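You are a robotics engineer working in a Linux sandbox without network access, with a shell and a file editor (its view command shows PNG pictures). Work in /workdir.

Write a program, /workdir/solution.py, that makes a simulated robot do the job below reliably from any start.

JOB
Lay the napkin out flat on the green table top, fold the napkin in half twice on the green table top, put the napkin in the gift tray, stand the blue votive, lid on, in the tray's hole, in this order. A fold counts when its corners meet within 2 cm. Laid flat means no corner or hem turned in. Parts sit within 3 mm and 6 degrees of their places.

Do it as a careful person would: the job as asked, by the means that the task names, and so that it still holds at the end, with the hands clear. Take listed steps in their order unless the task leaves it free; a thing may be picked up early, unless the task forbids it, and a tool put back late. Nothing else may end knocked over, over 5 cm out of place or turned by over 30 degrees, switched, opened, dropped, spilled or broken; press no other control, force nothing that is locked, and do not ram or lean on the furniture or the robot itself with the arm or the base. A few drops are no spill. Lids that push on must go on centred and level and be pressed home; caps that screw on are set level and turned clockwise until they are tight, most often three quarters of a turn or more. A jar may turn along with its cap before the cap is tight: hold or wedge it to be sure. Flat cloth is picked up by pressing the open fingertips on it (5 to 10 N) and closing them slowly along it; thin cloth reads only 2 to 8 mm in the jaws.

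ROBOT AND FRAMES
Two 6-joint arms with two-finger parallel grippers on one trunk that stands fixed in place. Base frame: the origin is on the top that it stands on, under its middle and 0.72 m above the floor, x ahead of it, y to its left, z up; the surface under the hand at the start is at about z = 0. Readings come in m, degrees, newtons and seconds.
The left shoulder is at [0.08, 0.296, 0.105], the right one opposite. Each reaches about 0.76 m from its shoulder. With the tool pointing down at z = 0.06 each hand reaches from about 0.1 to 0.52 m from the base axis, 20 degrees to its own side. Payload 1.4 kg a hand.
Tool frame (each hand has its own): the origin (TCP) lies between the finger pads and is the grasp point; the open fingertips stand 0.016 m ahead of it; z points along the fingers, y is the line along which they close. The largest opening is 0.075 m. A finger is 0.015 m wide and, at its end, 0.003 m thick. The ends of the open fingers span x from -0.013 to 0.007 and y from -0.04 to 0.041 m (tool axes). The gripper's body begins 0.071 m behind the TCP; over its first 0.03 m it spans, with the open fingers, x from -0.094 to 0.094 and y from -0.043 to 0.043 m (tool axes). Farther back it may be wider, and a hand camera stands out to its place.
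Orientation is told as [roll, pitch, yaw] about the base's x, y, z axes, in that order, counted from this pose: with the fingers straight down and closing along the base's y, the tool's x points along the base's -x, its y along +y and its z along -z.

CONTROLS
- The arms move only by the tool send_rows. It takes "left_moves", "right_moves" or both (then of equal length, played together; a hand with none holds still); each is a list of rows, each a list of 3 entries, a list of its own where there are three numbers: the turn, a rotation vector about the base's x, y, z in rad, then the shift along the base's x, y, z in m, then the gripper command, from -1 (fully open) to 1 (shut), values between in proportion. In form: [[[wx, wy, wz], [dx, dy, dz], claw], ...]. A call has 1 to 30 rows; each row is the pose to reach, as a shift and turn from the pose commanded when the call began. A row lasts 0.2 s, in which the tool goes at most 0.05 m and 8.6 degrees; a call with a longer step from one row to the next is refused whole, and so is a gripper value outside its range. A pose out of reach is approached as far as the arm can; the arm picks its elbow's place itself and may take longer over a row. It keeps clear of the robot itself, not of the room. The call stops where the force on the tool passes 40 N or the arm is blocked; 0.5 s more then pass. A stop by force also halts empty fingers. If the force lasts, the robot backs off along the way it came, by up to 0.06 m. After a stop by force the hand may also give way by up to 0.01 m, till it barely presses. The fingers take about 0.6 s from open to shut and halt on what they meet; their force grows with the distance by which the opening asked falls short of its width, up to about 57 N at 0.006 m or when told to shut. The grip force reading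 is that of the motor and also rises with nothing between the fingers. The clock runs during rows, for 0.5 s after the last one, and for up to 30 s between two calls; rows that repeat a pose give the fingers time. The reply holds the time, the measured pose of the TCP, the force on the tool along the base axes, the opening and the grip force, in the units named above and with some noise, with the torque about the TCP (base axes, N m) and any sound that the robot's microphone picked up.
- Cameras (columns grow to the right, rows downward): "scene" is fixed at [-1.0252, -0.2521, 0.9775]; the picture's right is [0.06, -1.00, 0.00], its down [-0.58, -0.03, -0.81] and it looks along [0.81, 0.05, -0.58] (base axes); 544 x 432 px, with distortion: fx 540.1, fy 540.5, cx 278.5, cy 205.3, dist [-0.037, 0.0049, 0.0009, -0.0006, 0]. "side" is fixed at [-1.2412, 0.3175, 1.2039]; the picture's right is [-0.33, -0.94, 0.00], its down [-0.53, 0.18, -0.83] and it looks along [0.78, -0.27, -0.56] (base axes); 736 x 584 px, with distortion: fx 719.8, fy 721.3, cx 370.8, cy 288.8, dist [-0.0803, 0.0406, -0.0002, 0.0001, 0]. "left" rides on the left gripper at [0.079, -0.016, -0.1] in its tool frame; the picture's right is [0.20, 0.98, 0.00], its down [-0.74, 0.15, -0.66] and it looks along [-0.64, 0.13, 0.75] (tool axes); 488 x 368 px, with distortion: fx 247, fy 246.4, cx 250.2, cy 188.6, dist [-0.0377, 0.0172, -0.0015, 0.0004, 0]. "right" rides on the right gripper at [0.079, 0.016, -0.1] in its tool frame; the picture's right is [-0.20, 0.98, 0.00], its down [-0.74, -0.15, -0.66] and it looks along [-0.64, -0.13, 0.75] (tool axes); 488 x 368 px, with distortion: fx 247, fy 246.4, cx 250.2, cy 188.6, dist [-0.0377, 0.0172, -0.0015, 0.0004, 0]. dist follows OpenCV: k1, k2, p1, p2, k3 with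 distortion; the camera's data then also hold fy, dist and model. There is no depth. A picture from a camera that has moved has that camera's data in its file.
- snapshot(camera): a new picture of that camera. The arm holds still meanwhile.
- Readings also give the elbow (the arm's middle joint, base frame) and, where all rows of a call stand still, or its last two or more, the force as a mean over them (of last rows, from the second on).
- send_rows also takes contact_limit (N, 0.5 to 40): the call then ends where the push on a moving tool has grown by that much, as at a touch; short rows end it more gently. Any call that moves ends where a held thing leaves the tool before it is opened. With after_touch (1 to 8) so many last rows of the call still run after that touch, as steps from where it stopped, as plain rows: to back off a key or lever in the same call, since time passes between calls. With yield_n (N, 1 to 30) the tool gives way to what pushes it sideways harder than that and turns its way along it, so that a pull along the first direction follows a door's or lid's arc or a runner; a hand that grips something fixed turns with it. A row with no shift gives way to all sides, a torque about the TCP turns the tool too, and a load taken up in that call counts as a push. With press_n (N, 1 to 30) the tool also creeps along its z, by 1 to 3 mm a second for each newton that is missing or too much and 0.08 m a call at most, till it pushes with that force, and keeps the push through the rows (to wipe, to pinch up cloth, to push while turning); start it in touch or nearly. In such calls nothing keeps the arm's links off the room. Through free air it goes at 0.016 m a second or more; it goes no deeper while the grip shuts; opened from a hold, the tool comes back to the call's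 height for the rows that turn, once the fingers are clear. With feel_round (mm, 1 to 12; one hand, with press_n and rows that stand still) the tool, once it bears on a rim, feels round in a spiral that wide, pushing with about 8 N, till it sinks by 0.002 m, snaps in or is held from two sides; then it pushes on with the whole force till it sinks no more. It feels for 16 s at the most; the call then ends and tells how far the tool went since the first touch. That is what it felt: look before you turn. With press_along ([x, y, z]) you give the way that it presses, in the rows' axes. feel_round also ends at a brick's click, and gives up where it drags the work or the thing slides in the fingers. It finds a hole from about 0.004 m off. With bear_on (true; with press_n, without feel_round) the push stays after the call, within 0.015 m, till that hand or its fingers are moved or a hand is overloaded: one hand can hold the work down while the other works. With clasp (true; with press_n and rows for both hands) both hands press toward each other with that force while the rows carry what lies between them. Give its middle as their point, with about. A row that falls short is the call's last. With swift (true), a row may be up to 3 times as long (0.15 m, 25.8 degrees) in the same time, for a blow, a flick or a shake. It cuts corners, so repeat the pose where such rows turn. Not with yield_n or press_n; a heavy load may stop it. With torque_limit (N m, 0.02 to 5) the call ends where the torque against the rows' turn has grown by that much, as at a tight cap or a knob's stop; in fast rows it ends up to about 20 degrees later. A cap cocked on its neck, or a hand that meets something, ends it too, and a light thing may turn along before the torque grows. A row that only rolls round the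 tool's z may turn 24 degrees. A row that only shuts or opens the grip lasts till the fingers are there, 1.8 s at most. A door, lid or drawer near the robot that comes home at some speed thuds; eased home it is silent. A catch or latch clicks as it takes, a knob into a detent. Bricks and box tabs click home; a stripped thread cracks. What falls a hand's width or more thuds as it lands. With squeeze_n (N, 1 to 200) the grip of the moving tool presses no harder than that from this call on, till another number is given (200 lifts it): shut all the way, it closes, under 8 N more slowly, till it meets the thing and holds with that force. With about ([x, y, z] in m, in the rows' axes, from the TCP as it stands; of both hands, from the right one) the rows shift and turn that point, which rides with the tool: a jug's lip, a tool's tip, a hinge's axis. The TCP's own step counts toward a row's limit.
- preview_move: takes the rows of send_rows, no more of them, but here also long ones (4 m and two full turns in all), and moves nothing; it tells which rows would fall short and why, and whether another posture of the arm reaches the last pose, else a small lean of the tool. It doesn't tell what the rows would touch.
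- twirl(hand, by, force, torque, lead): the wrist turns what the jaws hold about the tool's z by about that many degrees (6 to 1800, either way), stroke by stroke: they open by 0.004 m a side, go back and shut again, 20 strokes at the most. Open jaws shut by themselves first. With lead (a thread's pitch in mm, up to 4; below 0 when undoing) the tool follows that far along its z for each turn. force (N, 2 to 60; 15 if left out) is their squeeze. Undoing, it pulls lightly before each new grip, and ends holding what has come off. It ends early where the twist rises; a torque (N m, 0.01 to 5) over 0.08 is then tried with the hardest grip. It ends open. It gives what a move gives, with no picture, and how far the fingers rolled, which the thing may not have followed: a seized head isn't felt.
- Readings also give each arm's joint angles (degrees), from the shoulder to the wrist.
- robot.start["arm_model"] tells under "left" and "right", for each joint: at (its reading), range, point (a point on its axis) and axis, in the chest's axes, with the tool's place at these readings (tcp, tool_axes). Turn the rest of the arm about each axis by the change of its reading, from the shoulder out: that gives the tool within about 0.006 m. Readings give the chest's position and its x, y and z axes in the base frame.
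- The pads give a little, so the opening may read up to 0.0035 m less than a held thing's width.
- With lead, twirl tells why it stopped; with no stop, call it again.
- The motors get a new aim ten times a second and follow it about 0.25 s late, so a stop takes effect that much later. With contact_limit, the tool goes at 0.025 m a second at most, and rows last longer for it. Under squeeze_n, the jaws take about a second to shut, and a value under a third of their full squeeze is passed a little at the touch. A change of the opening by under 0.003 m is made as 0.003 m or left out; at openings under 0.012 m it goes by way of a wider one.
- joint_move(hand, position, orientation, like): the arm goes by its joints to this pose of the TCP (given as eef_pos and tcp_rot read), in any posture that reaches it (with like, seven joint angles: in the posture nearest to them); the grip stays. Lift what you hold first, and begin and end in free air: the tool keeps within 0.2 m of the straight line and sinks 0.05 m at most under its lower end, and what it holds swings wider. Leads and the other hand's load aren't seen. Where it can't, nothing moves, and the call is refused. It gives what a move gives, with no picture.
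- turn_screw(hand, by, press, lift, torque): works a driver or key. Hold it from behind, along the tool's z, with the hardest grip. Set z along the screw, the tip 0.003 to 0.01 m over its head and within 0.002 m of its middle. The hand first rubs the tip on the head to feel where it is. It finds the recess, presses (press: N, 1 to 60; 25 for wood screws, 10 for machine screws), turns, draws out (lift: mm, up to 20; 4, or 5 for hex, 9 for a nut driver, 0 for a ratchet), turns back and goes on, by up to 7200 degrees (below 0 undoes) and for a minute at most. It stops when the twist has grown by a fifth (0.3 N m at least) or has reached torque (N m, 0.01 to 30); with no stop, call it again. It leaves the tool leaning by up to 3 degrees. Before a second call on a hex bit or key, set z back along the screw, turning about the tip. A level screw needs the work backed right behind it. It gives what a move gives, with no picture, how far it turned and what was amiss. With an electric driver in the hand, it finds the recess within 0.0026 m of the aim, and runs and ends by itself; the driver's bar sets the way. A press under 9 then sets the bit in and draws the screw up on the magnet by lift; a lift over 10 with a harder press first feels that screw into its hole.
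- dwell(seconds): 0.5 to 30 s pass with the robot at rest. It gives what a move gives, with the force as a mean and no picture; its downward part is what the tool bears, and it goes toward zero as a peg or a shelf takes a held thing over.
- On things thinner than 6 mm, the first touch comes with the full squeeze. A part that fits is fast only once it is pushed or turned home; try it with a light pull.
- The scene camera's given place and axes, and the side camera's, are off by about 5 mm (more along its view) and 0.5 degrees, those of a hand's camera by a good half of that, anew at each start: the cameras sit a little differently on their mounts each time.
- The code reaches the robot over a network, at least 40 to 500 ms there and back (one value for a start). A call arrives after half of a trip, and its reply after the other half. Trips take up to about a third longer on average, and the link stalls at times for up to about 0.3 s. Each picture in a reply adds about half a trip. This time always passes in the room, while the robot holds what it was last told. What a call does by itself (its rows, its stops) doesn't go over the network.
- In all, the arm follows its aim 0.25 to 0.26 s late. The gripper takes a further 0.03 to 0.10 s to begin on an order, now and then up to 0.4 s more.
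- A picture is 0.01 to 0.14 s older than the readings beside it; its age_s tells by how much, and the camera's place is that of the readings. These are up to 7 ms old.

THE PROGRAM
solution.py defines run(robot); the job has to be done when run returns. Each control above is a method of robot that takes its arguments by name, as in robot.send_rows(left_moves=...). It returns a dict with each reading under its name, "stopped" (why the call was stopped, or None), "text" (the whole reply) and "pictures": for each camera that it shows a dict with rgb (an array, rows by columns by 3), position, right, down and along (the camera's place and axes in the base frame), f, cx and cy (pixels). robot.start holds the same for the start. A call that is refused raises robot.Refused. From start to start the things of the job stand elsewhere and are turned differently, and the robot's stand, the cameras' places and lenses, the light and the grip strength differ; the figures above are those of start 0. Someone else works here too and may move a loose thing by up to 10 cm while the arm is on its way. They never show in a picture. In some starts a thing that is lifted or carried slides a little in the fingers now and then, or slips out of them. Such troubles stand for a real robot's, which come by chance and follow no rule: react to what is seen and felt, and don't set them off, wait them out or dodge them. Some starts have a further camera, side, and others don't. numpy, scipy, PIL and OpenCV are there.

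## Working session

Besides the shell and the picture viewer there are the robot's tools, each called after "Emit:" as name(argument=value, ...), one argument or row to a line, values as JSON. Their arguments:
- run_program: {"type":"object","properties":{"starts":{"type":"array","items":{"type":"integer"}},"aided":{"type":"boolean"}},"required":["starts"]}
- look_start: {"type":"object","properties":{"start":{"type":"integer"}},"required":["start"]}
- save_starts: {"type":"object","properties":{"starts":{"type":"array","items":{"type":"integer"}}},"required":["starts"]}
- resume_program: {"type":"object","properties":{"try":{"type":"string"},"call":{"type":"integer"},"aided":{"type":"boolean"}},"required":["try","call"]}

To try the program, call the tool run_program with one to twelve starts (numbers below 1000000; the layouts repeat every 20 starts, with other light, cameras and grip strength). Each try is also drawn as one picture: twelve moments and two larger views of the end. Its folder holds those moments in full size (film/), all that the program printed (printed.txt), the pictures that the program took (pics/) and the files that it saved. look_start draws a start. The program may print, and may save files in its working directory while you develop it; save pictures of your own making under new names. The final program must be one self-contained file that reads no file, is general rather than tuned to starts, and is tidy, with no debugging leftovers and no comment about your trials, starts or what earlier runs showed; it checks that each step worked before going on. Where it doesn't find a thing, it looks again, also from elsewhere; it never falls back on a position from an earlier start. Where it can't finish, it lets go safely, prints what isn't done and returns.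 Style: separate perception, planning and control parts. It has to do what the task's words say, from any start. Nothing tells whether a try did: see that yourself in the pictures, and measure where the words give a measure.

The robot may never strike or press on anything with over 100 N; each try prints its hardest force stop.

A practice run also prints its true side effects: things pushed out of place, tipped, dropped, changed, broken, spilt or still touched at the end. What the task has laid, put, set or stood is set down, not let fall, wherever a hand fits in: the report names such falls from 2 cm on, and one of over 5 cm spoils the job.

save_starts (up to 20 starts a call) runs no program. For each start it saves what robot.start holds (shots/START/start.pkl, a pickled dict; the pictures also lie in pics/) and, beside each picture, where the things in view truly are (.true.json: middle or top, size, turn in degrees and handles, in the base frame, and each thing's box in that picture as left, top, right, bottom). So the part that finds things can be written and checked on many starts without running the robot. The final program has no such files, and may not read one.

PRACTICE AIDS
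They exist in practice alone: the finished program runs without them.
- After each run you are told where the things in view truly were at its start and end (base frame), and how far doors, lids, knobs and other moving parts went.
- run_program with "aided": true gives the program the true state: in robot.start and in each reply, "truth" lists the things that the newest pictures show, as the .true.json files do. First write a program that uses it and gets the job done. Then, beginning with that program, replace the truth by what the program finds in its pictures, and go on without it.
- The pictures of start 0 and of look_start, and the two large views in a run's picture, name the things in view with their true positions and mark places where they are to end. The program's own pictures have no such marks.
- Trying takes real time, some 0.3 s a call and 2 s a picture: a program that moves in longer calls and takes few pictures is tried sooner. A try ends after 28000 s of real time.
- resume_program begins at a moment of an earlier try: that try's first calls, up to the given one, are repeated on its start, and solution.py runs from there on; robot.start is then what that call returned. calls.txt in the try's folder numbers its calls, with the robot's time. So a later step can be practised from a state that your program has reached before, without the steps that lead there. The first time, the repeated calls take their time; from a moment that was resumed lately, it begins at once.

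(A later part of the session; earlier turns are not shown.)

```bash
cd /workdir; wc -l src/*.py lib/*.py; cat src/a_head.py src/b_kin.py src/c_motion.py
```

```text
    98 src/a_head.py
   252 src/b_kin.py
   204 src/c_motion.py
    82 src/d_camera.py
    46 src/e_viewplan.py
   107 src/f_colour.py
   123 src/g_calib.py
    58 src/h_eyes.py
   262 src/i_cloth.py
   181 src/i_things.py
   105 src/j_grip.py
   186 src/k_flatplan.py
   115 src/k_foldplan.py
    40 src/k_partplan.py
   192 src/m_hands.py
   144 src/n_parts.py
   188 src/p_job.py
    19 lib/brief.py
    28 lib/cam.py
    18 lib/cv.py
    22 lib/cview.py
    38 lib/dev.py
    22 lib/draw.py
     6 lib/ed.py
    97 lib/exp.py
    32 lib/f2.py
    27 lib/f2b.py
    15 lib/f2c.py
    15 lib/f2d.py
    40 lib/fake.py
    14 lib/fv.py
     7 lib/hs.py
    15 lib/hv.py
     9 lib/last.py
    51 lib/posefit.py
    17 lib/pv.py
    78 lib/rob.py
    14 lib/scn.py
    17 lib/show.py
    44 lib/sv.py
    17 lib/tp.py
    11 lib/tv.py
   125 lib/x.py
  3181 total
import itertools

import cv2
import numpy as np
from scipy import ndimage
from scipy.spatial.distance import cdist
from scipy.spatial.transform import Rotation

HANDS = ("left", "right")
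OTHER = {"left": "right", "right": "left"}
SIGN = {"left": 1, "right": -1}
JOINTS = [0, 1, 3, 4, 5, 6]        # the readings list one more joint, which is fixed
TOOL_DOWN = np.diag([-1.0, 1.0, -1.0])
UP = np.array([0.0, 0.0, 1.0])
TIP = np.array([-0.002, 0.0, 0.016])   # middle of the fingertips, tool frame
FINGER_WIDTH = 0.015
FULL_OPENING = 0.075


class Unfinished(Exception):
    """A step of the job could not be done."""


def turn(vector):
    return Rotation.from_rotvec(vector).as_matrix()


def turn_vector(matrix):
    return Rotation.from_matrix(matrix).as_rotvec()


def unit(v):
    v = np.asarray(v, float)
    return v / (np.linalg.norm(v) + 1e-12)


def heading(angle):
    return np.array([np.cos(angle), np.sin(angle)])


def bearing(v):
    return float(np.arctan2(v[1], v[0]))


def left_of(v):
    return np.array([-v[1], v[0]])


def crossing(a, along_a, b, along_b):
    return a + along_a * np.linalg.solve(np.c_[along_a, along_b], b - a)[0]


def wrap(angle, period=2 * np.pi):
    return (angle + period / 2) % period - period / 2


def at_height(xy, z):
    return np.array([xy[0], xy[1], z], float)


def tool_axes(yaw, lean=(0.0, 0.0)):
    """Fingers down, turned by yaw, then leant so that they point toward `lean` (its length in rad)."""
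    return turn([lean[1], -lean[0], 0.0]) @ turn(UP * yaw) @ TOOL_DOWN


def yaw_of(axes):
    """The yaw of the tool once its lean is taken out."""
    tilt = unit(np.cross(-UP, axes[:, 2])) * np.arccos(np.clip(-axes[2, 2], -1, 1))
    return bearing(-(turn(-tilt) @ axes)[:, 0])


def claw_for(opening):
    return float(np.clip(1.0 - 2.0 * opening / FULL_OPENING, -1.0, 1.0))


def tip_over(xy, z, axes):
    """Where the middle of the fingertips is when their lowest part is above `xy` at height z."""
    return at_height(xy, z) + axes[:, 0] * np.clip(axes[2, 0] / 0.2, -1, 1) * FINGER_WIDTH / 2


class Pose:
    """Where a thing's underside is and how the thing is turned; `fit` is the share of its outline that was seen there."""

    def __init__(self, place, axes=np.eye(3), fit=0.0):
        self.place, self.axes, self.fit = np.array(place, float), axes, fit

    def at(self, points):
        return self.place + np.asarray(points) @ self.axes.T

    def within(self, frame):
        return Pose(frame.axes.T @ (self.place - frame.place), frame.axes.T @ self.axes, self.fit)

    def carried_by(self, frame):
        return Pose(frame.at(self.place), frame.axes @ self.axes, self.fit)

    @property
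    def tilt(self):
        return float(np.arccos(np.clip(self.axes[2, 2], -1, 1)))
class Chain:
    """Kinematics of one arm, and the balls that stand for its links. Joint angles may be stacks."""

    # centre (tool frame) and radius: fingers, their rails, the gripper's body and the camera
    HAND_BALLS = np.array([
        [0.002, 0.024, -0.022, 0.022], [0.002, -0.024, -0.022, 0.022],
        [-0.022, 0.042, -0.055, 0.027], [-0.022, -0.042, -0.055, 0.027],
        [-0.078, 0.041, -0.064, 0.019], [-0.078, -0.041, -0.064, 0.019],
        [-0.054, 0.000, -0.093, 0.039], [0.080, 0.0, -0.106, 0.027], [0.030, 0.0, -0.115, 0.017]])

    def __init__(self, model, chest):
        self.rest = np.radians(np.array(model["at"])[JOINTS])
        limits = np.radians(np.array(model["range"])[JOINTS])
        self.low, self.high = limits[:, 0], limits[:, 1]
        self.points = np.array(model["point"])[JOINTS] + chest
        axes = np.array(model["axis"])[JOINTS]
        self.axes = axes / np.linalg.norm(axes, axis=1, keepdims=True)
        self.skew = np.array([np.cross(np.eye(3), a) for a in self.axes])
        self.skew2 = self.skew @ self.skew
        self.tcp = np.array(model["tcp"]) + chest
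        u, _, vt = np.linalg.svd(np.array(model["tool_axes"]).T)
        self.tool = u @ vt
        self.foot = self.points[0][:2]
        self.sense = np.sign(self.axes[0, 2])        # the two arms count their turns in opposite ways
        shoulder, elbow, wrist, motor, roll = self.points[1:]
        outward = unit(self.axes[4] * (self.axes[4] @ (motor - roll)))
        balls = [(shoulder + (elbow - shoulder) * s, 0.042, 1) for s in (0.25, 0.45, 0.7)]
        balls += [(elbow, 0.055, 1)] + [(elbow + (wrist - elbow) * s, 0.045, 2) for s in (0.35, 0.7)]
        balls += [(wrist, 0.05, 2), (motor + 0.025 * outward, 0.041, 3), (roll, 0.038, 4)]
        balls += [(self.tcp + self.tool @ b[:3], b[3], 5) for b in self.HAND_BALLS]
        self.ball_centre, self.ball_radius, self.ball_link = (np.array(column) for column in zip(*balls))
        self.ball_finger = np.isin(np.arange(len(balls)), len(balls) - len(self.HAND_BALLS) + np.arange(2))

    def frames(self, q):
        """The turn and shift of each link from where it is at the model's readings."""
        change = (q - self.rest)[..., None, None]
        spins = np.eye(3) + np.sin(change) * self.skew + (1 - np.cos(change)) * self.skew2
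        slides = self.points[:, :, None] - spins @ self.points[:, :, None]
        turns, shifts = spins.copy(), slides.copy()
        for i in range(1, 6):
            shifts[..., i, :, :] = shifts[..., i - 1, :, :] + turns[..., i - 1, :, :] @ slides[..., i, :, :]
            turns[..., i, :, :] = turns[..., i - 1, :, :] @ spins[..., i, :, :]
        return turns, shifts[..., 0]

    def pose(self, q):
        turns, shifts = self.frames(q)
        return turns[..., 5, :, :] @ self.tcp + shifts[..., 5, :], turns[..., 5, :, :] @ self.tool

    def state(self, q, base=0.0):
        """TCP, tool axes, a point and the direction of each joint's axis, and the balls' centres."""
        turns, shifts = self.frames(q)
        shifts = shifts + base
        points = (turns @ self.points[:, :, None])[..., 0] + shifts
        axes = (turns @ self.axes[:, :, None])[..., 0]
        balls = (turns[..., self.ball_link, :, :] @ self.ball_centre[:, :, None])[..., 0] + shifts[..., self.ball_link, :]
        hand = turns[..., 5, :, :]
        return hand @ self.tcp + shifts[..., 5, :], hand @ self.tool, points, axes, balls


class Room:
    """What the links must keep off: the table, the wall with its sill, the mast and the arms' feet."""

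    SILL_DEPTH, WALL_GAP = 0.058, 0.012
    MAST_FOOT_RADIUS = 0.05

    def __init__(self, table_back, feet):
        self.table_back = table_back
        posts = [([0.014, 0.0, 0.03], [-0.19, 0.0, 0.56], 0.03), (np.zeros(3), UP * 0.008, self.MAST_FOOT_RADIUS)]
        posts += [(at_height(f, 0.0), at_height(f, 0.1), 0.06) for f in feet]
        self.roots, self.tops, self.radii = (np.array(column, float) for column in zip(*posts))
        self.margins = np.r_[0.003, 0.008, [0.016] * len(posts)]

    def gaps(self, centres, read_centres):
        """Room left between each centre and each obstacle, and the direction that leads away from it.
        The robot keeps off its own parts by where its motors read the centres to be."""
        span, offset = self.tops - self.roots, read_centres[..., None, :] - self.roots
        offset = offset - span * np.clip(np.sum(offset * span, -1) / np.sum(span * span, -1), 0, 1)[..., None]
        length = np.linalg.norm(offset, axis=-1)
        rise = np.clip((centres[..., 2] - 0.075) / 0.07, 0, 1)        # under the sill there is room up to the wall
        depth = self.WALL_GAP + (self.SILL_DEPTH - self.WALL_GAP) * rise * rise * (3 - 2 * rise)
        slope = (self.SILL_DEPTH - self.WALL_GAP) * 6 * rise * (1 - rise) / 0.07
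        planes = np.stack([centres[..., 2], self.table_back - depth - centres[..., 0]], -1)
        normals = np.stack([np.broadcast_to(UP, centres.shape), [-1.0, 0.0, 0.0] - slope[..., None] * UP], -2)
        return (np.concatenate([planes, length - self.radii], -1) - self.margins,
                np.concatenate([normals, offset / length[..., None]], -2))


class Arm:
    """One arm in true joint angles: the motors' readings plus the calibrated offsets."""

    LIMIT_MARGIN = np.radians([2.0, 2.0, 2.0, 4.5, 2.0, 2.0])
    OWN_MARGIN, NEIGHBOUR_MARGIN = 0.016, 0.012

    def __init__(self, model, chest):
        self.chain = Chain(model, chest)
        self.offset, self.base = np.zeros(6), np.zeros(3)
        self.room = None

    def limits(self):
        """The joints' ranges, less the postures that are stretched out or folded back."""
        low = np.maximum(self.chain.low + self.LIMIT_MARGIN, np.radians([-180, -42, 32, -180, 15, -180]))
        high = np.minimum(self.chain.high - self.LIMIT_MARGIN, np.radians([180, 180, 165, 180, 165, 180]))
        return low + self.offset, high + self.offset

    def read_pose(self, q):
        return self.chain.pose(q - self.offset)

    def tip(self, q):
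        position, axes = self.chain.pose(q)
        return position + self.base + axes @ TIP, axes

    def balls(self, q):
        """The balls' centres as the motors read them."""
        return self.chain.state(q - self.offset)[4]

    def facing(self, xy):
        """The yaw at which the hand faces away from its own foot."""
        return bearing(np.asarray(xy[:2]) - self.chain.foot)

    def off_foot(self, xy):
        """The nearest place that is not too close to the arm's own foot."""
        return self.chain.foot + max(np.linalg.norm(xy[:2] - self.chain.foot), 0.15) * heading(self.facing(xy))

    def easy_axes(self, point, yaw):
        """Tool axes at that yaw, leant away from the foot as far as the wrist needs at that place."""
        outward, outreach = heading(self.facing(point)), np.linalg.norm(point[:2] - self.chain.foot)
        lean = outward * np.clip(2.6 * (point[2] - 0.14) + 2.4 * max(outreach - 0.36, 0.0), 0.0, 1.3)
        lean[0] = max(lean[0], min(5.0 * (point[0] - self.room.table_back + 0.21), 1.0))
        return tool_axes(yaw, lean)

    def guess(self, point):
        return np.r_[self.chain.sense * self.facing(point), np.radians([15.0, 95.0, 70.0, 90.0, 0.0])]

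    def _gaps(self, q, true_balls, neighbour):
        """For the balls from the forearm on: room left to each obstacle, and the way out."""
        chain, balls = self.chain, self.balls(q)
        moving, upper = chain.ball_link >= 2, chain.ball_link == 1
        centres, radii = balls[..., moving, :], chain.ball_radius[moving, None]
        gaps, away = self.room.gaps(true_balls[..., moving, :], centres)
        gaps[..., chain.ball_finger[moving], 0] = 1.0        # the fingers may touch the table
        own_reach = np.where(chain.ball_link[moving, None] == 5, chain.ball_radius[upper] + self.OWN_MARGIN, -1.0)
        obstacles = [(balls[..., None, upper, :], own_reach)]
        if neighbour is not None:
            obstacles.append((neighbour[..., None, :, :], chain.ball_radius + self.NEIGHBOUR_MARGIN))
        for others, reach in obstacles:
            apart = centres[..., None, :] - others
            length = np.linalg.norm(apart, axis=-1)
            gaps = np.concatenate([gaps, length - reach], -1)
            away = np.concatenate([away, apart / length[..., None]], -2)
        return gaps - radii, away

    def clearance(self, q, neighbour):
        """The least room that each posture leaves; `neighbour` holds the other arm's balls."""
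        _, _, points, _, balls = self.chain.state(q, self.base)
        facing = self.chain.sense * q[..., 0]
        outreach = (points[..., 5, :2] - self.chain.foot) * np.stack([np.cos(facing), np.sin(facing)], -1)
        return np.minimum(self._gaps(q, balls, neighbour)[0].min((-1, -2)), outreach.sum(-1) - 0.06)

    def room_beside(self, q, neighbour):
        """The room between this arm's links and the other arm's balls."""
        apart = np.linalg.norm(self.balls(q)[..., None, :] - neighbour[..., None, :, :], axis=-1)
        return (apart - self.chain.ball_radius[:, None] - self.chain.ball_radius).min((-1, -2))

    def reach(self, point, axes):
        """Joint angles for a stack of tool axes with the fingertips at `point` (one, or a stack), and which of them do it."""
        low, high = self.limits()
        q = np.tile(self.guess(np.reshape(point, (-1, 3)).mean(0)), (len(axes), 1))
        q[:, 5] = wrap(q[0, 0] - self.chain.sense * np.arctan2(-axes[:, 0, 1], axes[:, 1, 1]))
        for _ in range(14):
            q = np.clip(q, low, high)
            position, tool, points, spins, _ = self.chain.state(q, self.base)
            tip = position + tool @ TIP
            error = np.c_[point - tip, 0.2 * turn_vector(axes @ np.swapaxes(tool, 1, 2))]
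            slopes = np.concatenate([np.cross(spins, tip[:, None] - points), 0.2 * spins], -1)
            step = np.linalg.solve(slopes @ np.swapaxes(slopes, 1, 2) + 1e-5 * np.eye(6), slopes @ error[..., None])[..., 0]
            q = q + step * np.minimum(1.0, 0.5 / (np.abs(step).max(1, keepdims=True) + 1e-12))
        return np.clip(q, low, high), np.linalg.norm(error, axis=1) < 0.001

    def follow(self, point, wanted, q, neighbour, stiff=1.0):
        """Joint angles near q that put the fingertips at `point`, with the tool as near to `wanted` as
        limits and obstacles allow. Returns them with the miss in metres."""
        chain, (low, high) = self.chain, self.limits()
        moving, weight = np.nonzero(chain.ball_link >= 2)[0], 0.006 * stiff

        def linearise(q):
            position, axes, points, spins, balls = chain.state(q, self.base)
            tip = position + axes @ TIP
            gaps, away = self._gaps(q, balls, neighbour)
            near = np.nonzero(gaps < 0.03)
            ball = moving[near[0]]
            pushes = np.sum(np.cross(spins, balls[ball, None] - points) * away[near][:, None], -1)
            pushes *= np.arange(6) <= chain.ball_link[ball, None]
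            error = np.r_[point - tip, weight * turn_vector(wanted @ axes.T)]
            slopes = np.vstack([np.cross(spins, tip - points).T, weight * spins.T])
            gaps = np.r_[0.5 * gaps[near], 3 * (q - low), 3 * (high - q)]
            pushes = np.vstack([0.5 * pushes, 3 * np.eye(6), -3 * np.eye(6)])
            return error @ error + np.sum(np.minimum(gaps, 0) ** 2), error, slopes, gaps, pushes

        damping, state = 2e-6, linearise(q)
        for _ in range(40):
            cost, error, slopes, gaps, pushes = state
            active = gaps < 0
            for _ in range(6):
                J = np.vstack([slopes, pushes[active]])
                step = np.linalg.solve(J.T @ J + damping * np.eye(6), J.T @ np.r_[error, -gaps[active]])
                before, active = active, gaps + pushes @ step < 0
                if np.array_equal(before, active):
                    break
            size = np.abs(step).max()
            step *= min(1.0, 0.15 / (size + 1e-12))
            trial = linearise(q + step)
            if trial[0] < cost:
                q, state, damping = q + step, trial, max(damping / 3, 2e-6)
            else:
                damping *= 8
            if size < 5e-4:
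                break
        return q, float(np.linalg.norm(state[1][:3]) - 2 * min(state[3].min(), 0.0))

    def route(self, start, goal, neighbour, floor, berth):
        """Postures through which straight moves of the joints lead to `goal`, clear of everything, with the
        fingers above `floor` and the other arm `berth` away; None if none are found."""
        def room(q):
            tip, axes = self.tip(q)
            return np.stack([self.clearance(q, None), self.room_beside(q, neighbour) - berth,
                             tip[..., 2] - 0.04 * np.abs(axes[..., 2, 1]) - floor], -1)

        def clear(a, b, samples):
            share = np.linspace(0, 1, samples + 2)[1:-1, None, None]
            allowed = np.minimum(room(a), 0) * (1 - share) + np.minimum(room(b), 0) * share - 0.003
            return np.all(room(a + (b - a) * share) > allowed, axis=(0, 2))

        def length(a, b):
            return np.linalg.norm((b - a) * [1.3, 1.0, 1.0, 0.8, 0.8, 0.6], axis=-1)

        if clear(start[None], goal[None], 30)[0]:
            return [goal]
        random = np.random.default_rng(0)
        for spread in (0.25, 0.45, 0.8):
            vias = start + (goal - start) * random.uniform(0, 1, (400, 1)) + random.normal(0, spread, (400, 6))
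            vias = np.clip(vias, *self.limits())
            vias = vias[room(vias).min(1) > 0.005]
            vias = vias[np.argsort(length(start, vias) + length(vias, goal))][:150]
            if not len(vias):
                continue
            first, last = vias[clear(start[None], vias, 12)], vias[clear(vias, goal[None], 12)]
            pairs = sorted(((a, b) for a in first[:15] for b in last[:15]),
                           key=lambda p: length(start, p[0]) + length(*p) + length(p[1], goal))
            for a, b in pairs[:60]:
                if clear(np.array([start, a, b]), np.array([a, b, goal]), 30).all():
                    return [a, b, goal]
        return None
class Move:
    """A goal for one hand: fingertip place, tool axes and opening; what is left out stays."""

    def __init__(self, point=None, axes=None, opening=None):
        self.point = None if point is None else np.asarray(point, float)
        self.axes, self.opening = axes, opening

    @classmethod
    def easy(cls, arm, point, yaw):
        """A move to the point with a yaw as near to that one as the wrist allows."""
        point = np.array(point, float)
        facing = arm.facing(point)
        return cls(point, arm.easy_axes(point, facing + np.clip(wrap(yaw - facing), -1.9, 1.9)))


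class Motion:
    """Turns goals into rows, sends them and keeps track of what is commanded."""

    ROW_SHIFT, ROW_TURN, CALL_ROWS = 0.046, np.radians(8.2), 30
    SWIFT = 0.25        # above this speed, rows are three times as long

    def __init__(self, robot, model):
        self.robot = robot
        self.reply = robot.start
        chest = np.array(robot.start["chest position"])
        self.arms = {h: Arm(model[h], chest) for h in HANDS}
        self.commanded = {h: self.read_joints(h) for h in HANDS}
        self.opening = {h: FULL_OPENING for h in HANDS}

    def reading(self, hand, name):
        return np.array(self.reply[f"{hand}_{name}"], float)

    def read_joints(self, hand):
        """The joint readings, refined by the TCP's reading, which has the finer steps."""
        chain = self.arms[hand].chain
        q = np.radians(self.reading(hand, "joint angles")[JOINTS])
        position, _, points, spins, _ = chain.state(q)
        J = np.cross(spins, position - points).T
        return q + J.T @ np.linalg.solve(J @ J.T + 0.005 * np.eye(3), self.reading(hand, "eef_pos") - position)

    def joints(self, hand):
        return self.read_joints(hand) + self.arms[hand].offset

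    def aimed_joints(self, hand):
        return self.commanded[hand] + self.arms[hand].offset

    def tip(self, hand):
        return self.arms[hand].tip(self.joints(hand))

    def aim(self, hand):
        return self.arms[hand].tip(self.aimed_joints(hand))

    def balls(self, hand):
        return self.arms[hand].balls(self.aimed_joints(hand))

    def plan(self, goals, speed=0.18, least_rows=1, start=None):
        """Rows (true joint angles, opening) for each hand along straight legs through its goals,
        and the worst miss on the way. The speed may be given for each leg."""
        goals = {h: g if isinstance(g, list) else [g] for h, g in goals.items()}
        latest = {h: self.aimed_joints(h) for h in HANDS} | (start or {})
        paths = {h: [(latest[h], self.opening[h])] for h in goals}
        wanted = {h: self.arms[h].tip(latest[h]) for h in goals}
        worst = 0.0
        for leg, pace in enumerate(np.broadcast_to(speed, max(len(g) for g in goals.values()))):
            legs, count, stride = {}, least_rows, 3 if pace > self.SWIFT else 1
            for hand, moves in goals.items():
                move = moves[leg] if leg < len(moves) else Move()
                point, axes = wanted[hand]
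                end = (point if move.point is None else move.point, axes if move.axes is None else move.axes)
                axes_at, angle = self._swing(self.arms[hand], point, axes, *end)
                opening = paths[hand][-1][1]
                legs[hand] = (point, end[0], axes_at, opening, opening if move.opening is None else move.opening)
                count = max(count, np.linalg.norm(end[0] - point) / (0.2 * pace), 1.05 * angle / (stride * self.ROW_TURN))
                wanted[hand] = end
            count, steps = int(np.ceil(count - 1e-6)), 2 * stride - 1       # long rows are solved in several steps
            for step in range(1, count * steps + 1):
                row, share = {}, step / (count * steps)
                for hand, (a, b, axes_at, open_a, open_b) in legs.items():
                    neighbour = self.arms[OTHER[hand]].balls(latest[OTHER[hand]])
                    latest[hand], miss = self.arms[hand].follow(a + (b - a) * share, axes_at(share), latest[hand], neighbour)
                    row[hand] = (latest[hand], open_a + (open_b - open_a) * share)
                    worst = max(worst, miss)
                if step % steps == 0:
                    self._append(paths, row, stride)
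        return {h: p[1:] for h, p in paths.items()}, worst

    @staticmethod
    def _swing(arm, start, start_axes, end, end_axes):
        """The tool's axes along a leg, turning the way that the wrist's roll allows, and the angle."""
        def split(point, axes):
            tilt = unit(np.cross(-UP, axes[:, 2])) * np.arccos(np.clip(-axes[2, 2], -1, 1))
            facing = arm.facing(point)
            return tilt, facing + wrap(yaw_of(axes) - facing)
        (tilt_a, yaw_a), (tilt_b, yaw_b) = split(start, start_axes), split(end, end_axes)

        def axes_at(share):
            return turn(tilt_a + (tilt_b - tilt_a) * share) @ tool_axes(yaw_a + (yaw_b - yaw_a) * share)
        return axes_at, float(np.hypot(np.linalg.norm(tilt_b - tilt_a), yaw_b - yaw_a))

    def _append(self, paths, row, stride=1):
        """Adds a row, in as many parts as the limits on one step ask for."""
        for parts in range(1, 200):
            shares = np.linspace(0, 1, parts + 1)
            steps = {h: np.array([paths[h][-1][0] + (q - paths[h][-1][0]) * s for s in shares]) for h, (q, _) in row.items()}
            poses = [self.arms[h].read_pose(steps[h]) for h in row]
            if all(np.linalg.norm(np.diff(p, axis=0), axis=1).max() <= stride * self.ROW_SHIFT
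                   and np.linalg.norm(turn_vector(r[1:] @ np.swapaxes(r[:-1], 1, 2)), axis=1).max() <= stride * self.ROW_TURN
                   for p, r in poses):
                break
        for hand, (_, opening) in row.items():
            before = paths[hand][-1][1]
            paths[hand] += list(zip(steps[hand][1:], before + (opening - before) * shares[1:]))

    def play(self, paths, rest=0, slack=0.018, **options):
        """Sends the rows; returns why they were stopped, or None. The tools may end `slack` off their aims."""
        paths = {h: p + [p[-1]] * rest for h, p in paths.items()}
        for first in range(0, len(next(iter(paths.values()))), self.CALL_ROWS):
            rows, part = {}, {h: p[first:first + self.CALL_ROWS] for h, p in paths.items()}
            for hand, path in part.items():
                arm = self.arms[hand]
                p0, r0 = arm.chain.pose(self.commanded[hand])
                poses = [(*arm.read_pose(q), opening) for q, opening in path]
                rows[f"{hand}_moves"] = [[turn_vector(r @ r0.T).tolist(), (p - p0).tolist(), claw_for(opening)]
                                         for p, r, opening in poses]
            self.reply = self.robot.send_rows(**rows, **options)
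            stopped = self.reply["stopped"]
            for hand, path in part.items():
                self.commanded[hand] = path[-1][0] - self.arms[hand].offset
                self.opening[hand] = path[-1][1]
                if "press_n" not in options and not stopped and self._astray(hand) > slack:
                    stopped = "fell short"
                if self.reply["stopped"] or "out of reach" in self.reply["text"]:
                    self.commanded[hand] = self.read_joints(hand)
                elif "press_n" in options:
                    self._keep_height(hand)
            if stopped:
                return stopped
        return None

    def _keep_height(self, hand):
        """A press leaves the command at the height where the tool has come to bear."""
        arm, (point, axes) = self.arms[hand], self.aim(hand)
        q = arm.follow(at_height(point, self.tip(hand)[0][2]), axes, self.aimed_joints(hand), None)[0]
        self.commanded[hand] = q - arm.offset

    def _astray(self, hand):
        (point, axes), (aim, aim_axes) = self.tip(hand), self.aim(hand)
        return max(np.linalg.norm(point - aim), 0.18 * np.linalg.norm(turn_vector(axes @ aim_axes.T)))

    def go(self, goals, speed=0.18, least_rows=1, **options):
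        """Moves the fingertips along straight legs."""
        paths, miss = self.plan(goals, speed, least_rows)
        if np.max(speed) > self.SWIFT:
            options["swift"] = True
        return "out of reach" if miss > options.get("slack", 0.015) else self.play(paths, **options)

    def travel(self, postures, opening=None, floor=0.085):
        """Moves hands through free air to postures, by a new way if they are held up. Returns why they did not get there."""
        for berths in ((0.035, 0.012), (0.05, 0.035, 0.012)):
            stopped = self._travel(postures, opening, floor, berths)
            self.commanded.update({h: self.read_joints(h) for h in postures if self._astray(h) > 0.006})
            if stopped != "fell short":
                break
        return stopped

    def _travel(self, postures, opening, floor, berths):
        """The hands rise first if they are low, and move at the same time where that is safe."""
        low = {h: Move(at_height(self.arms[h].off_foot(self.aim(h)[0]), floor + 0.01)) for h in postures if self.aim(h)[0][2] < floor}
        rises = self.plan(low, speed=0.22)[0] if low else {}
        latest = {h: rises[h][-1][0] if h in rises else self.aimed_joints(h) for h in HANDS}
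        for berth, order in itertools.product(berths, itertools.permutations(postures)):
            paths = self._in_turn(order, dict(latest), postures, opening, floor, berth)
            if paths:
                break
        else:
            return "no way"
        if len(paths) == 2:
            (first, lead), (second, follow) = paths.items()
            for delay in range(0, len(lead) + 2, 2):
                paths = self._padded({first: lead, second: follow[:1] * delay + follow})
                q, others = (np.array([row[0] for row in paths[h]]) for h in (first, second))
                room = self.arms[first].room_beside(q, self.arms[second].balls(others))
                if room.min() > min(room[0], room[-1], berth) - 0.003:
                    break
        count = len(next(iter(rises.values()), []))
        return self.play({h: rises.get(h, path[:1] * count) + path[1:] for h, path in paths.items()}, rest=1)

    def _in_turn(self, order, latest, postures, opening, floor, berth):
        """The rows by which the hands reach their postures one after the other; None if there is no way."""
        paths = {h: [(latest[h], self.opening[h])] for h in order}
        for hand in order:
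            neighbour = self.arms[OTHER[hand]].balls(latest[OTHER[hand]])
            route = self.arms[hand].route(latest[hand], postures[hand], neighbour, floor, berth)
            if route is None:
                return None
            for via in route:
                self._append(paths, {hand: (via, self.opening[hand] if opening is None else opening)})
            latest[hand] = postures[hand]
        return paths

    @staticmethod
    def _padded(paths):
        count = max(len(path) for path in paths.values())
        return {h: path + path[-1:] * (count - len(path)) for h, path in paths.items()}
```

```bash
cd /workdir; cat src/j_grip.py src/k_foldplan.py
```

```text
YAWS = np.radians(np.arange(0, 360, 15))


class Pinch:
    """How a hand pinches up cloth: it comes down at `place` and shifts by `gather` while it shuts.
    `corner` is the corner of the cloth that it is aimed at, if any."""

    def __init__(self, place, axes, opening, gather=(0.0, 0.0), corner=None):
        self.place, self.axes, self.opening = np.array(place[:2]), axes, opening
        self.gather, self.corner = np.array(gather), corner

    def bolder(self):
        """The same pinch, wider and farther into the cloth."""
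        return Pinch(self.place + 0.005 * unit(self.gather), self.axes, self.opening + 0.007, self.gather)


class Hold:
    """A place to pinch the cloth: the point where two edges meet, and the direction half way between them.
    The cloth will be pulled taut from there along `line`; `care` tells how much it matters to close along that."""

    OPENING = 0.038

    def __init__(self, point, inward, line, care=0.0, margin=0.014, corner=None):
        self.point, self.inward, self.line = np.array(point[:2]), inward, line
        self.care, self.margin, self.corner = care, margin, corner
        self.normals = np.array([heading(inward - np.pi / 4), heading(inward + np.pi / 4)])

    @classmethod
    def at_corner(cls, corner, side):
        return cls(corner.point, bearing(corner.inward), bearing(corner.sides[side]), 2.5, 0.009, corner)

    def moved(self, point, angle):
        return Hold(point, self.inward + angle, self.line + angle, 0.0, self.margin)

    def gather(self, yaw):
        """How the hand moves while it shuts, so that neither finger pulls at the rest of the cloth."""
        closing = np.stack([-np.sin(yaw), np.cos(yaw)], -1)
        return self.OPENING / 2 * np.abs(closing @ self.normals.T) @ self.normals

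    def open_place(self, yaw):
        return self.point + self.margin * self.normals.sum(0) + self.gather(yaw)

    def pinch(self, axes, share=0.5):
        """The hand makes only that share of the move, as more of it tilts the soft wrist."""
        yaw = yaw_of(axes)
        return Pinch(self.open_place(yaw), axes, self.OPENING, share * self.gather(yaw), self.corner)


class Grips:
    """The postures in which a hand has both fingertips on the table at a hold, cheapest first."""

    LEANS = np.radians([0, 8, -8, 16, -16, 24, -24, 31, -31, 38, -38, 45, -45])
    OFF_FOOT = 0.163

    def __init__(self, arm, hold):
        self.yaws = YAWS + hold.line
        index, leans = (x.ravel() for x in np.meshgrid(np.arange(len(YAWS)), self.LEANS))
        axes = turn(self.yaws[index, None] * UP) @ TOOL_DOWN @ turn(leans[:, None] * [0.0, 1.0, 0.0])
        places = hold.open_place(self.yaws[index])
        q, reached = arm.reach(np.c_[places, np.full(len(index), 0.004)], axes)
        clearance = arm.clearance(q, None)
        costs = (leans / np.radians(28)) ** 2 + hold.care * np.cos(YAWS[index]) ** 2
        costs += 0.3 * (q[:, 5] / np.radians(100)) ** 4 + 40 * np.maximum(0.01 - clearance, 0)
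        reached &= np.linalg.norm(places - 0.06 * axes[:, :2, 2] - arm.chain.foot, axis=1) > self.OFF_FOOT
        order = [i for i in np.argsort(costs) if reached[i] and clearance[i] > 0.001]
        self.q, self.axes, self.index, self.costs = q[order], axes[order], index[order], costs[order]


def paired_grips(arms, grips):
    """For each two yaws (left, right): the least cost of grips that leave room between the arms, and these grips."""
    left, right, count = grips["left"], grips["right"], len(YAWS)
    costs, choice = np.full((count, count), np.inf), np.zeros((count, count, 2), int)
    if len(left.q) and len(right.q):
        radii, a, b = arms["left"].chain.ball_radius, arms["left"].balls(left.q), arms["right"].balls(right.q)
        apart = cdist(a.reshape(-1, 3), b.reshape(-1, 3)).reshape(len(a), len(radii), len(b), len(radii))
        room = (apart - radii[:, None, None] - radii).min((1, 3)) - Arm.NEIGHBOUR_MARGIN - 0.02
        total = np.where(room > 0, left.costs[:, None] + right.costs + 15 * np.maximum(0.02 - room, 0), np.inf)
        i, j = np.unravel_index(np.argsort(-total, axis=None), total.shape)
        costs[left.index[i], right.index[j]], choice[left.index[i], right.index[j]] = total[i, j], np.c_[i, j]
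    return costs, choice


class Carry:
    """Pinches that take the cloth at `holds` and lay it down at `goals`, each hand turning with it.
    `cost` is infinite if there are none."""

    TWIST_COST = 0.4        # for a hand that turns one step more or less than the cloth

    def __init__(self, arms, holds, goals):
        self.turns = {h: goals[h].line - holds[h].line for h in HANDS}
        take, lay = ({h: Grips(arms[h], places[h]) for h in HANDS} for places in (holds, goals))
        (take_costs, take_choice), (lay_costs, lay_choice) = paired_grips(arms, take), paired_grips(arms, lay)
        for axis, hand in enumerate(HANDS):
            start, end = arms[hand].facing(holds[hand].point), arms[hand].facing(goals[hand].point)
            wound_up = np.abs(wrap(take[hand].yaws - start) + self.turns[hand] + start - end) > np.radians(170)
            np.moveaxis(take_costs, axis, 0)[wound_up] = np.inf
        twists = list(itertools.product((0, -1, 1, -2, 2), repeat=2))
        totals = np.array([take_costs + np.roll(lay_costs, np.negative(t), (0, 1)) + self.TWIST_COST * np.dot(t, t)
                           for t in twists])
        twist, *first = np.unravel_index(np.argmin(totals), totals.shape)
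        self.cost = float(totals.min())
        if np.isfinite(self.cost):
            last = (np.array(first) + twists[twist]) % len(YAWS)
            self.take = {h: holds[h].pinch(take[h].axes[i]) for h, i in zip(HANDS, take_choice[tuple(first)])}
            self.lay = {h: goals[h].pinch(lay[h].axes[i], 1.0) for h, i in zip(HANDS, lay_choice[tuple(last)])}
class Abreast:
    """Both hands on a line through `centre`, the left one ahead in the direction `line`, each closing across it.
    They lean `apart` (left, right), and `tilt` (left, right) makes the fingers point to the right of the line.
    With their cameras turned `inward`, hands that differ in tilt can be close together without leaning apart."""

    def __init__(self, centre, line, z, apart=0.0, tilt=0.0, inward=False):
        self.centre, self.line, self.z, self.inward = np.array(centre), line, z, inward
        self.apart, self.tilt = (dict(zip(HANDS, np.radians(np.broadcast_to(x, 2)))) for x in (apart, tilt))

    def axes(self, hand):
        along = at_height(heading(self.line), 0.0)
        yaw = self.line - np.pi * ((hand == "left") != self.inward)
        return turn(-self.tilt[hand] * along) @ turn(SIGN[hand] * self.apart[hand] * np.cross(UP, along)) @ tool_axes(yaw)

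    def move(self, hand, gap):
        return Move(at_height(self.centre + SIGN[hand] * gap / 2 * heading(self.line), self.z), self.axes(hand))


class Fold:
    """A fold made from the middle: both hands pinch the cloth on the line of the fold and lift it till its two halves
    hang side by side (`lift`), then draw it down onto the table (`lay`). The half on the trailing side ends on top."""

    FLICK = (0.02, 0.172), (0.144, 0.168), (0.214, 0.168), (0.123, 0.082), (0.06, 0.035), (0.022, 0.026), (0.0, 0.013)
    FLICK_SPEEDS = [0.69] * 4 + [0.15] * 2

    def __init__(self, places, openings, apart, stretch, inward=False):
        self.centre, self.line = (places["left"] + places["right"]) / 2, bearing(places["left"] - places["right"])
        self.gap, self.inward = np.linalg.norm(places["left"] - places["right"]) + stretch + 0.001, inward
        stand = Abreast(self.centre, self.line, 0.0, apart, 0.0, inward)
        self.pinches = {h: Pinch(places[h], stand.axes(h), opening, SIGN[h] * stretch * heading(self.line))
                        for h, opening in zip(HANDS, openings)}
        self.lift, self.lay, self.trail = [], [], 0.0

    def landing(self, end, trail, apart, tilts):
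        """The stages from where the cloth hangs free to where the fold lies at `end`. The halves' ends curl outward when
        they leave the table and would land turned under, so a flick swings them out along `trail` as they come down."""
        self.trail = trail
        return [Abreast(end + run * heading(trail), trail + np.pi / 2, z, lean, tilt, self.inward)
                for (run, z), lean, tilt in zip(self.FLICK, apart, tilts)]

    def region(self):
        """Points all over where the folded napkin will lie."""
        end, half = self.lay[-1], (self.gap / 2 + 0.03) * heading(self.lay[-1].line)
        return np.array([at_height(end.centre + share * half + run * heading(self.trail), 0.0)
                         for share in np.linspace(-1, 1, 5) for run in (-0.02, 0.07, 0.16)])


def first_fold(corners):
    """For the flat napkin with these corners. The strip is laid with its open side away from the robot."""
    places = {}
    for hand, near, far in (("right", *corners[:2]), ("left", *corners[:1:-1])):
        hidden = SIDE - np.linalg.norm(near - far)       # in ripples, most of them in the near half
        places[hand] = far + unit(near - far) * (SIDE / 2 - 0.003 - 0.25 * hidden)
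    across = unit(places["left"] - places["right"])
    fold = Fold({h: places[h] - SIGN[h] * 0.018 * across for h in HANDS}, (0.032, 0.032), 7, 0.007)
    top, *fold.lay = fold.landing(np.array([0.138, 0.0]), 0.0, (14, 14, 14, 12, 9, 7, 4), (10, 25, 38, 18, 5, 3, -2))
    fold.lift = [Abreast(fold.centre, fold.line, z, apart, tilt) for z, apart, tilt in ((0.1, 10, 0), (0.172, 14, 12))] + [top]
    return fold


def second_fold(corners):
    """For the strip with these corners. The right hand takes its open side, and the fold is laid toward the right."""
    along = unit(corners[3] - corners[0])       # the first fold's own line, which is to come to lie on itself
    middle, across = corners.mean(0) + 0.003 * along, left_of(along)
    near, far = (crossing(middle, across, a, b - a) for a, b in (corners[::3], corners[1:3]))
    fold = Fold({"right": far + 0.025 * across, "left": near - 0.016 * across}, (0.032, 0.052), (0, -4), 0.0, inward=True)
    top, *fold.lay = fold.landing(np.array([0.19, -0.1]), np.radians(87), [0] * 7,
                                  [(-5, 34)] * 3 + [(-3, 37)] * 2 + [(0, 40), (0, 42)])
    fold.lift = [Abreast(fold.centre, fold.line, z, (0, -2), tilt, True) for z, tilt in ((0.09, (-3, 37)), (0.17, (-7, 33)))] + [top]
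    return fold


class Delivery:
    """The folded napkin's way into the tray. One hand draws it by the side that faces the tray, low enough for the
    rest to trail: first by pressing on it (`slide`), till the wrist can keep its turn all the way, then in a pinch."""

    OPENING, INSET, OFF_MIDDLE = 0.06, 0.014, 0.012

    def __init__(self, arm, corners, tray):
        self.arm = arm
        middles = (corners + np.roll(corners, -1, 0)) / 2
        side = int(np.argmax(middles @ (tray.place[:2] - corners.mean(0))))
        along = unit(corners[(side + 1) % 4] - corners[side])
        ahead, away = -left_of(along), along * np.sign(along[0])
        self.yaw, self.start = bearing(ahead), middles[side] - self.INSET * ahead
        gather = away * self.OPENING / 2
        self.pinch = Pinch(self.start + self.OFF_MIDDLE * away - gather, tool_axes(self.yaw), self.OPENING, gather)
        self.slide = None
        if abs(wrap(self.yaw - arm.facing(self.pinch.place))) > np.radians(112):
            way = self._way(tray)
            self.slide = Pinch(self.start, tool_axes(self.yaw + np.pi), self.OPENING)
            self.slide_end = Move(at_height(arm.chain.foot + [0.19, 0.0] - 0.025 * way, 0.0), tool_axes(bearing(-way)))

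    def _way(self, tray):
        """The direction in which the napkin goes into the tray."""
        return tray.axes[:2, 0] * np.sign(tray.axes[:2, 0] @ heading(self.yaw))

    def _move(self, xy, z, way):
        outreach = np.linalg.norm(xy - self.arm.chain.foot)
        return Move(at_height(xy, z), tool_axes(bearing(way), way * 2.4 * max(outreach - 0.4, 0.0)))

    def _end(self, tray):
        way = self._way(tray)
        return tray.at(BED_MIDDLE)[:2] + 0.066 * way + self.OFF_MIDDLE * left_of(way) * np.sign(left_of(way)[0]), way

    def approach(self, tray):
        """Along the table to just before the tray."""
        end, way = self._end(tray)
        first = self.pinch.place + self.pinch.gather + 0.025 * heading(self.yaw)
        return [self._move(first, 0.03, heading(self.yaw)), self._move(end - 0.36 * way + [0.02, 0.0], 0.05, way)]

    def entry(self, tray):
        """Over the rim and down into the compartment."""
        end, way = self._end(tray)
        return [self._move(end - run * way, z, way) for run, z in ((0.278, 0.08), (0.118, 0.08), (0.038, 0.045), (0.0, 0.016))]
```

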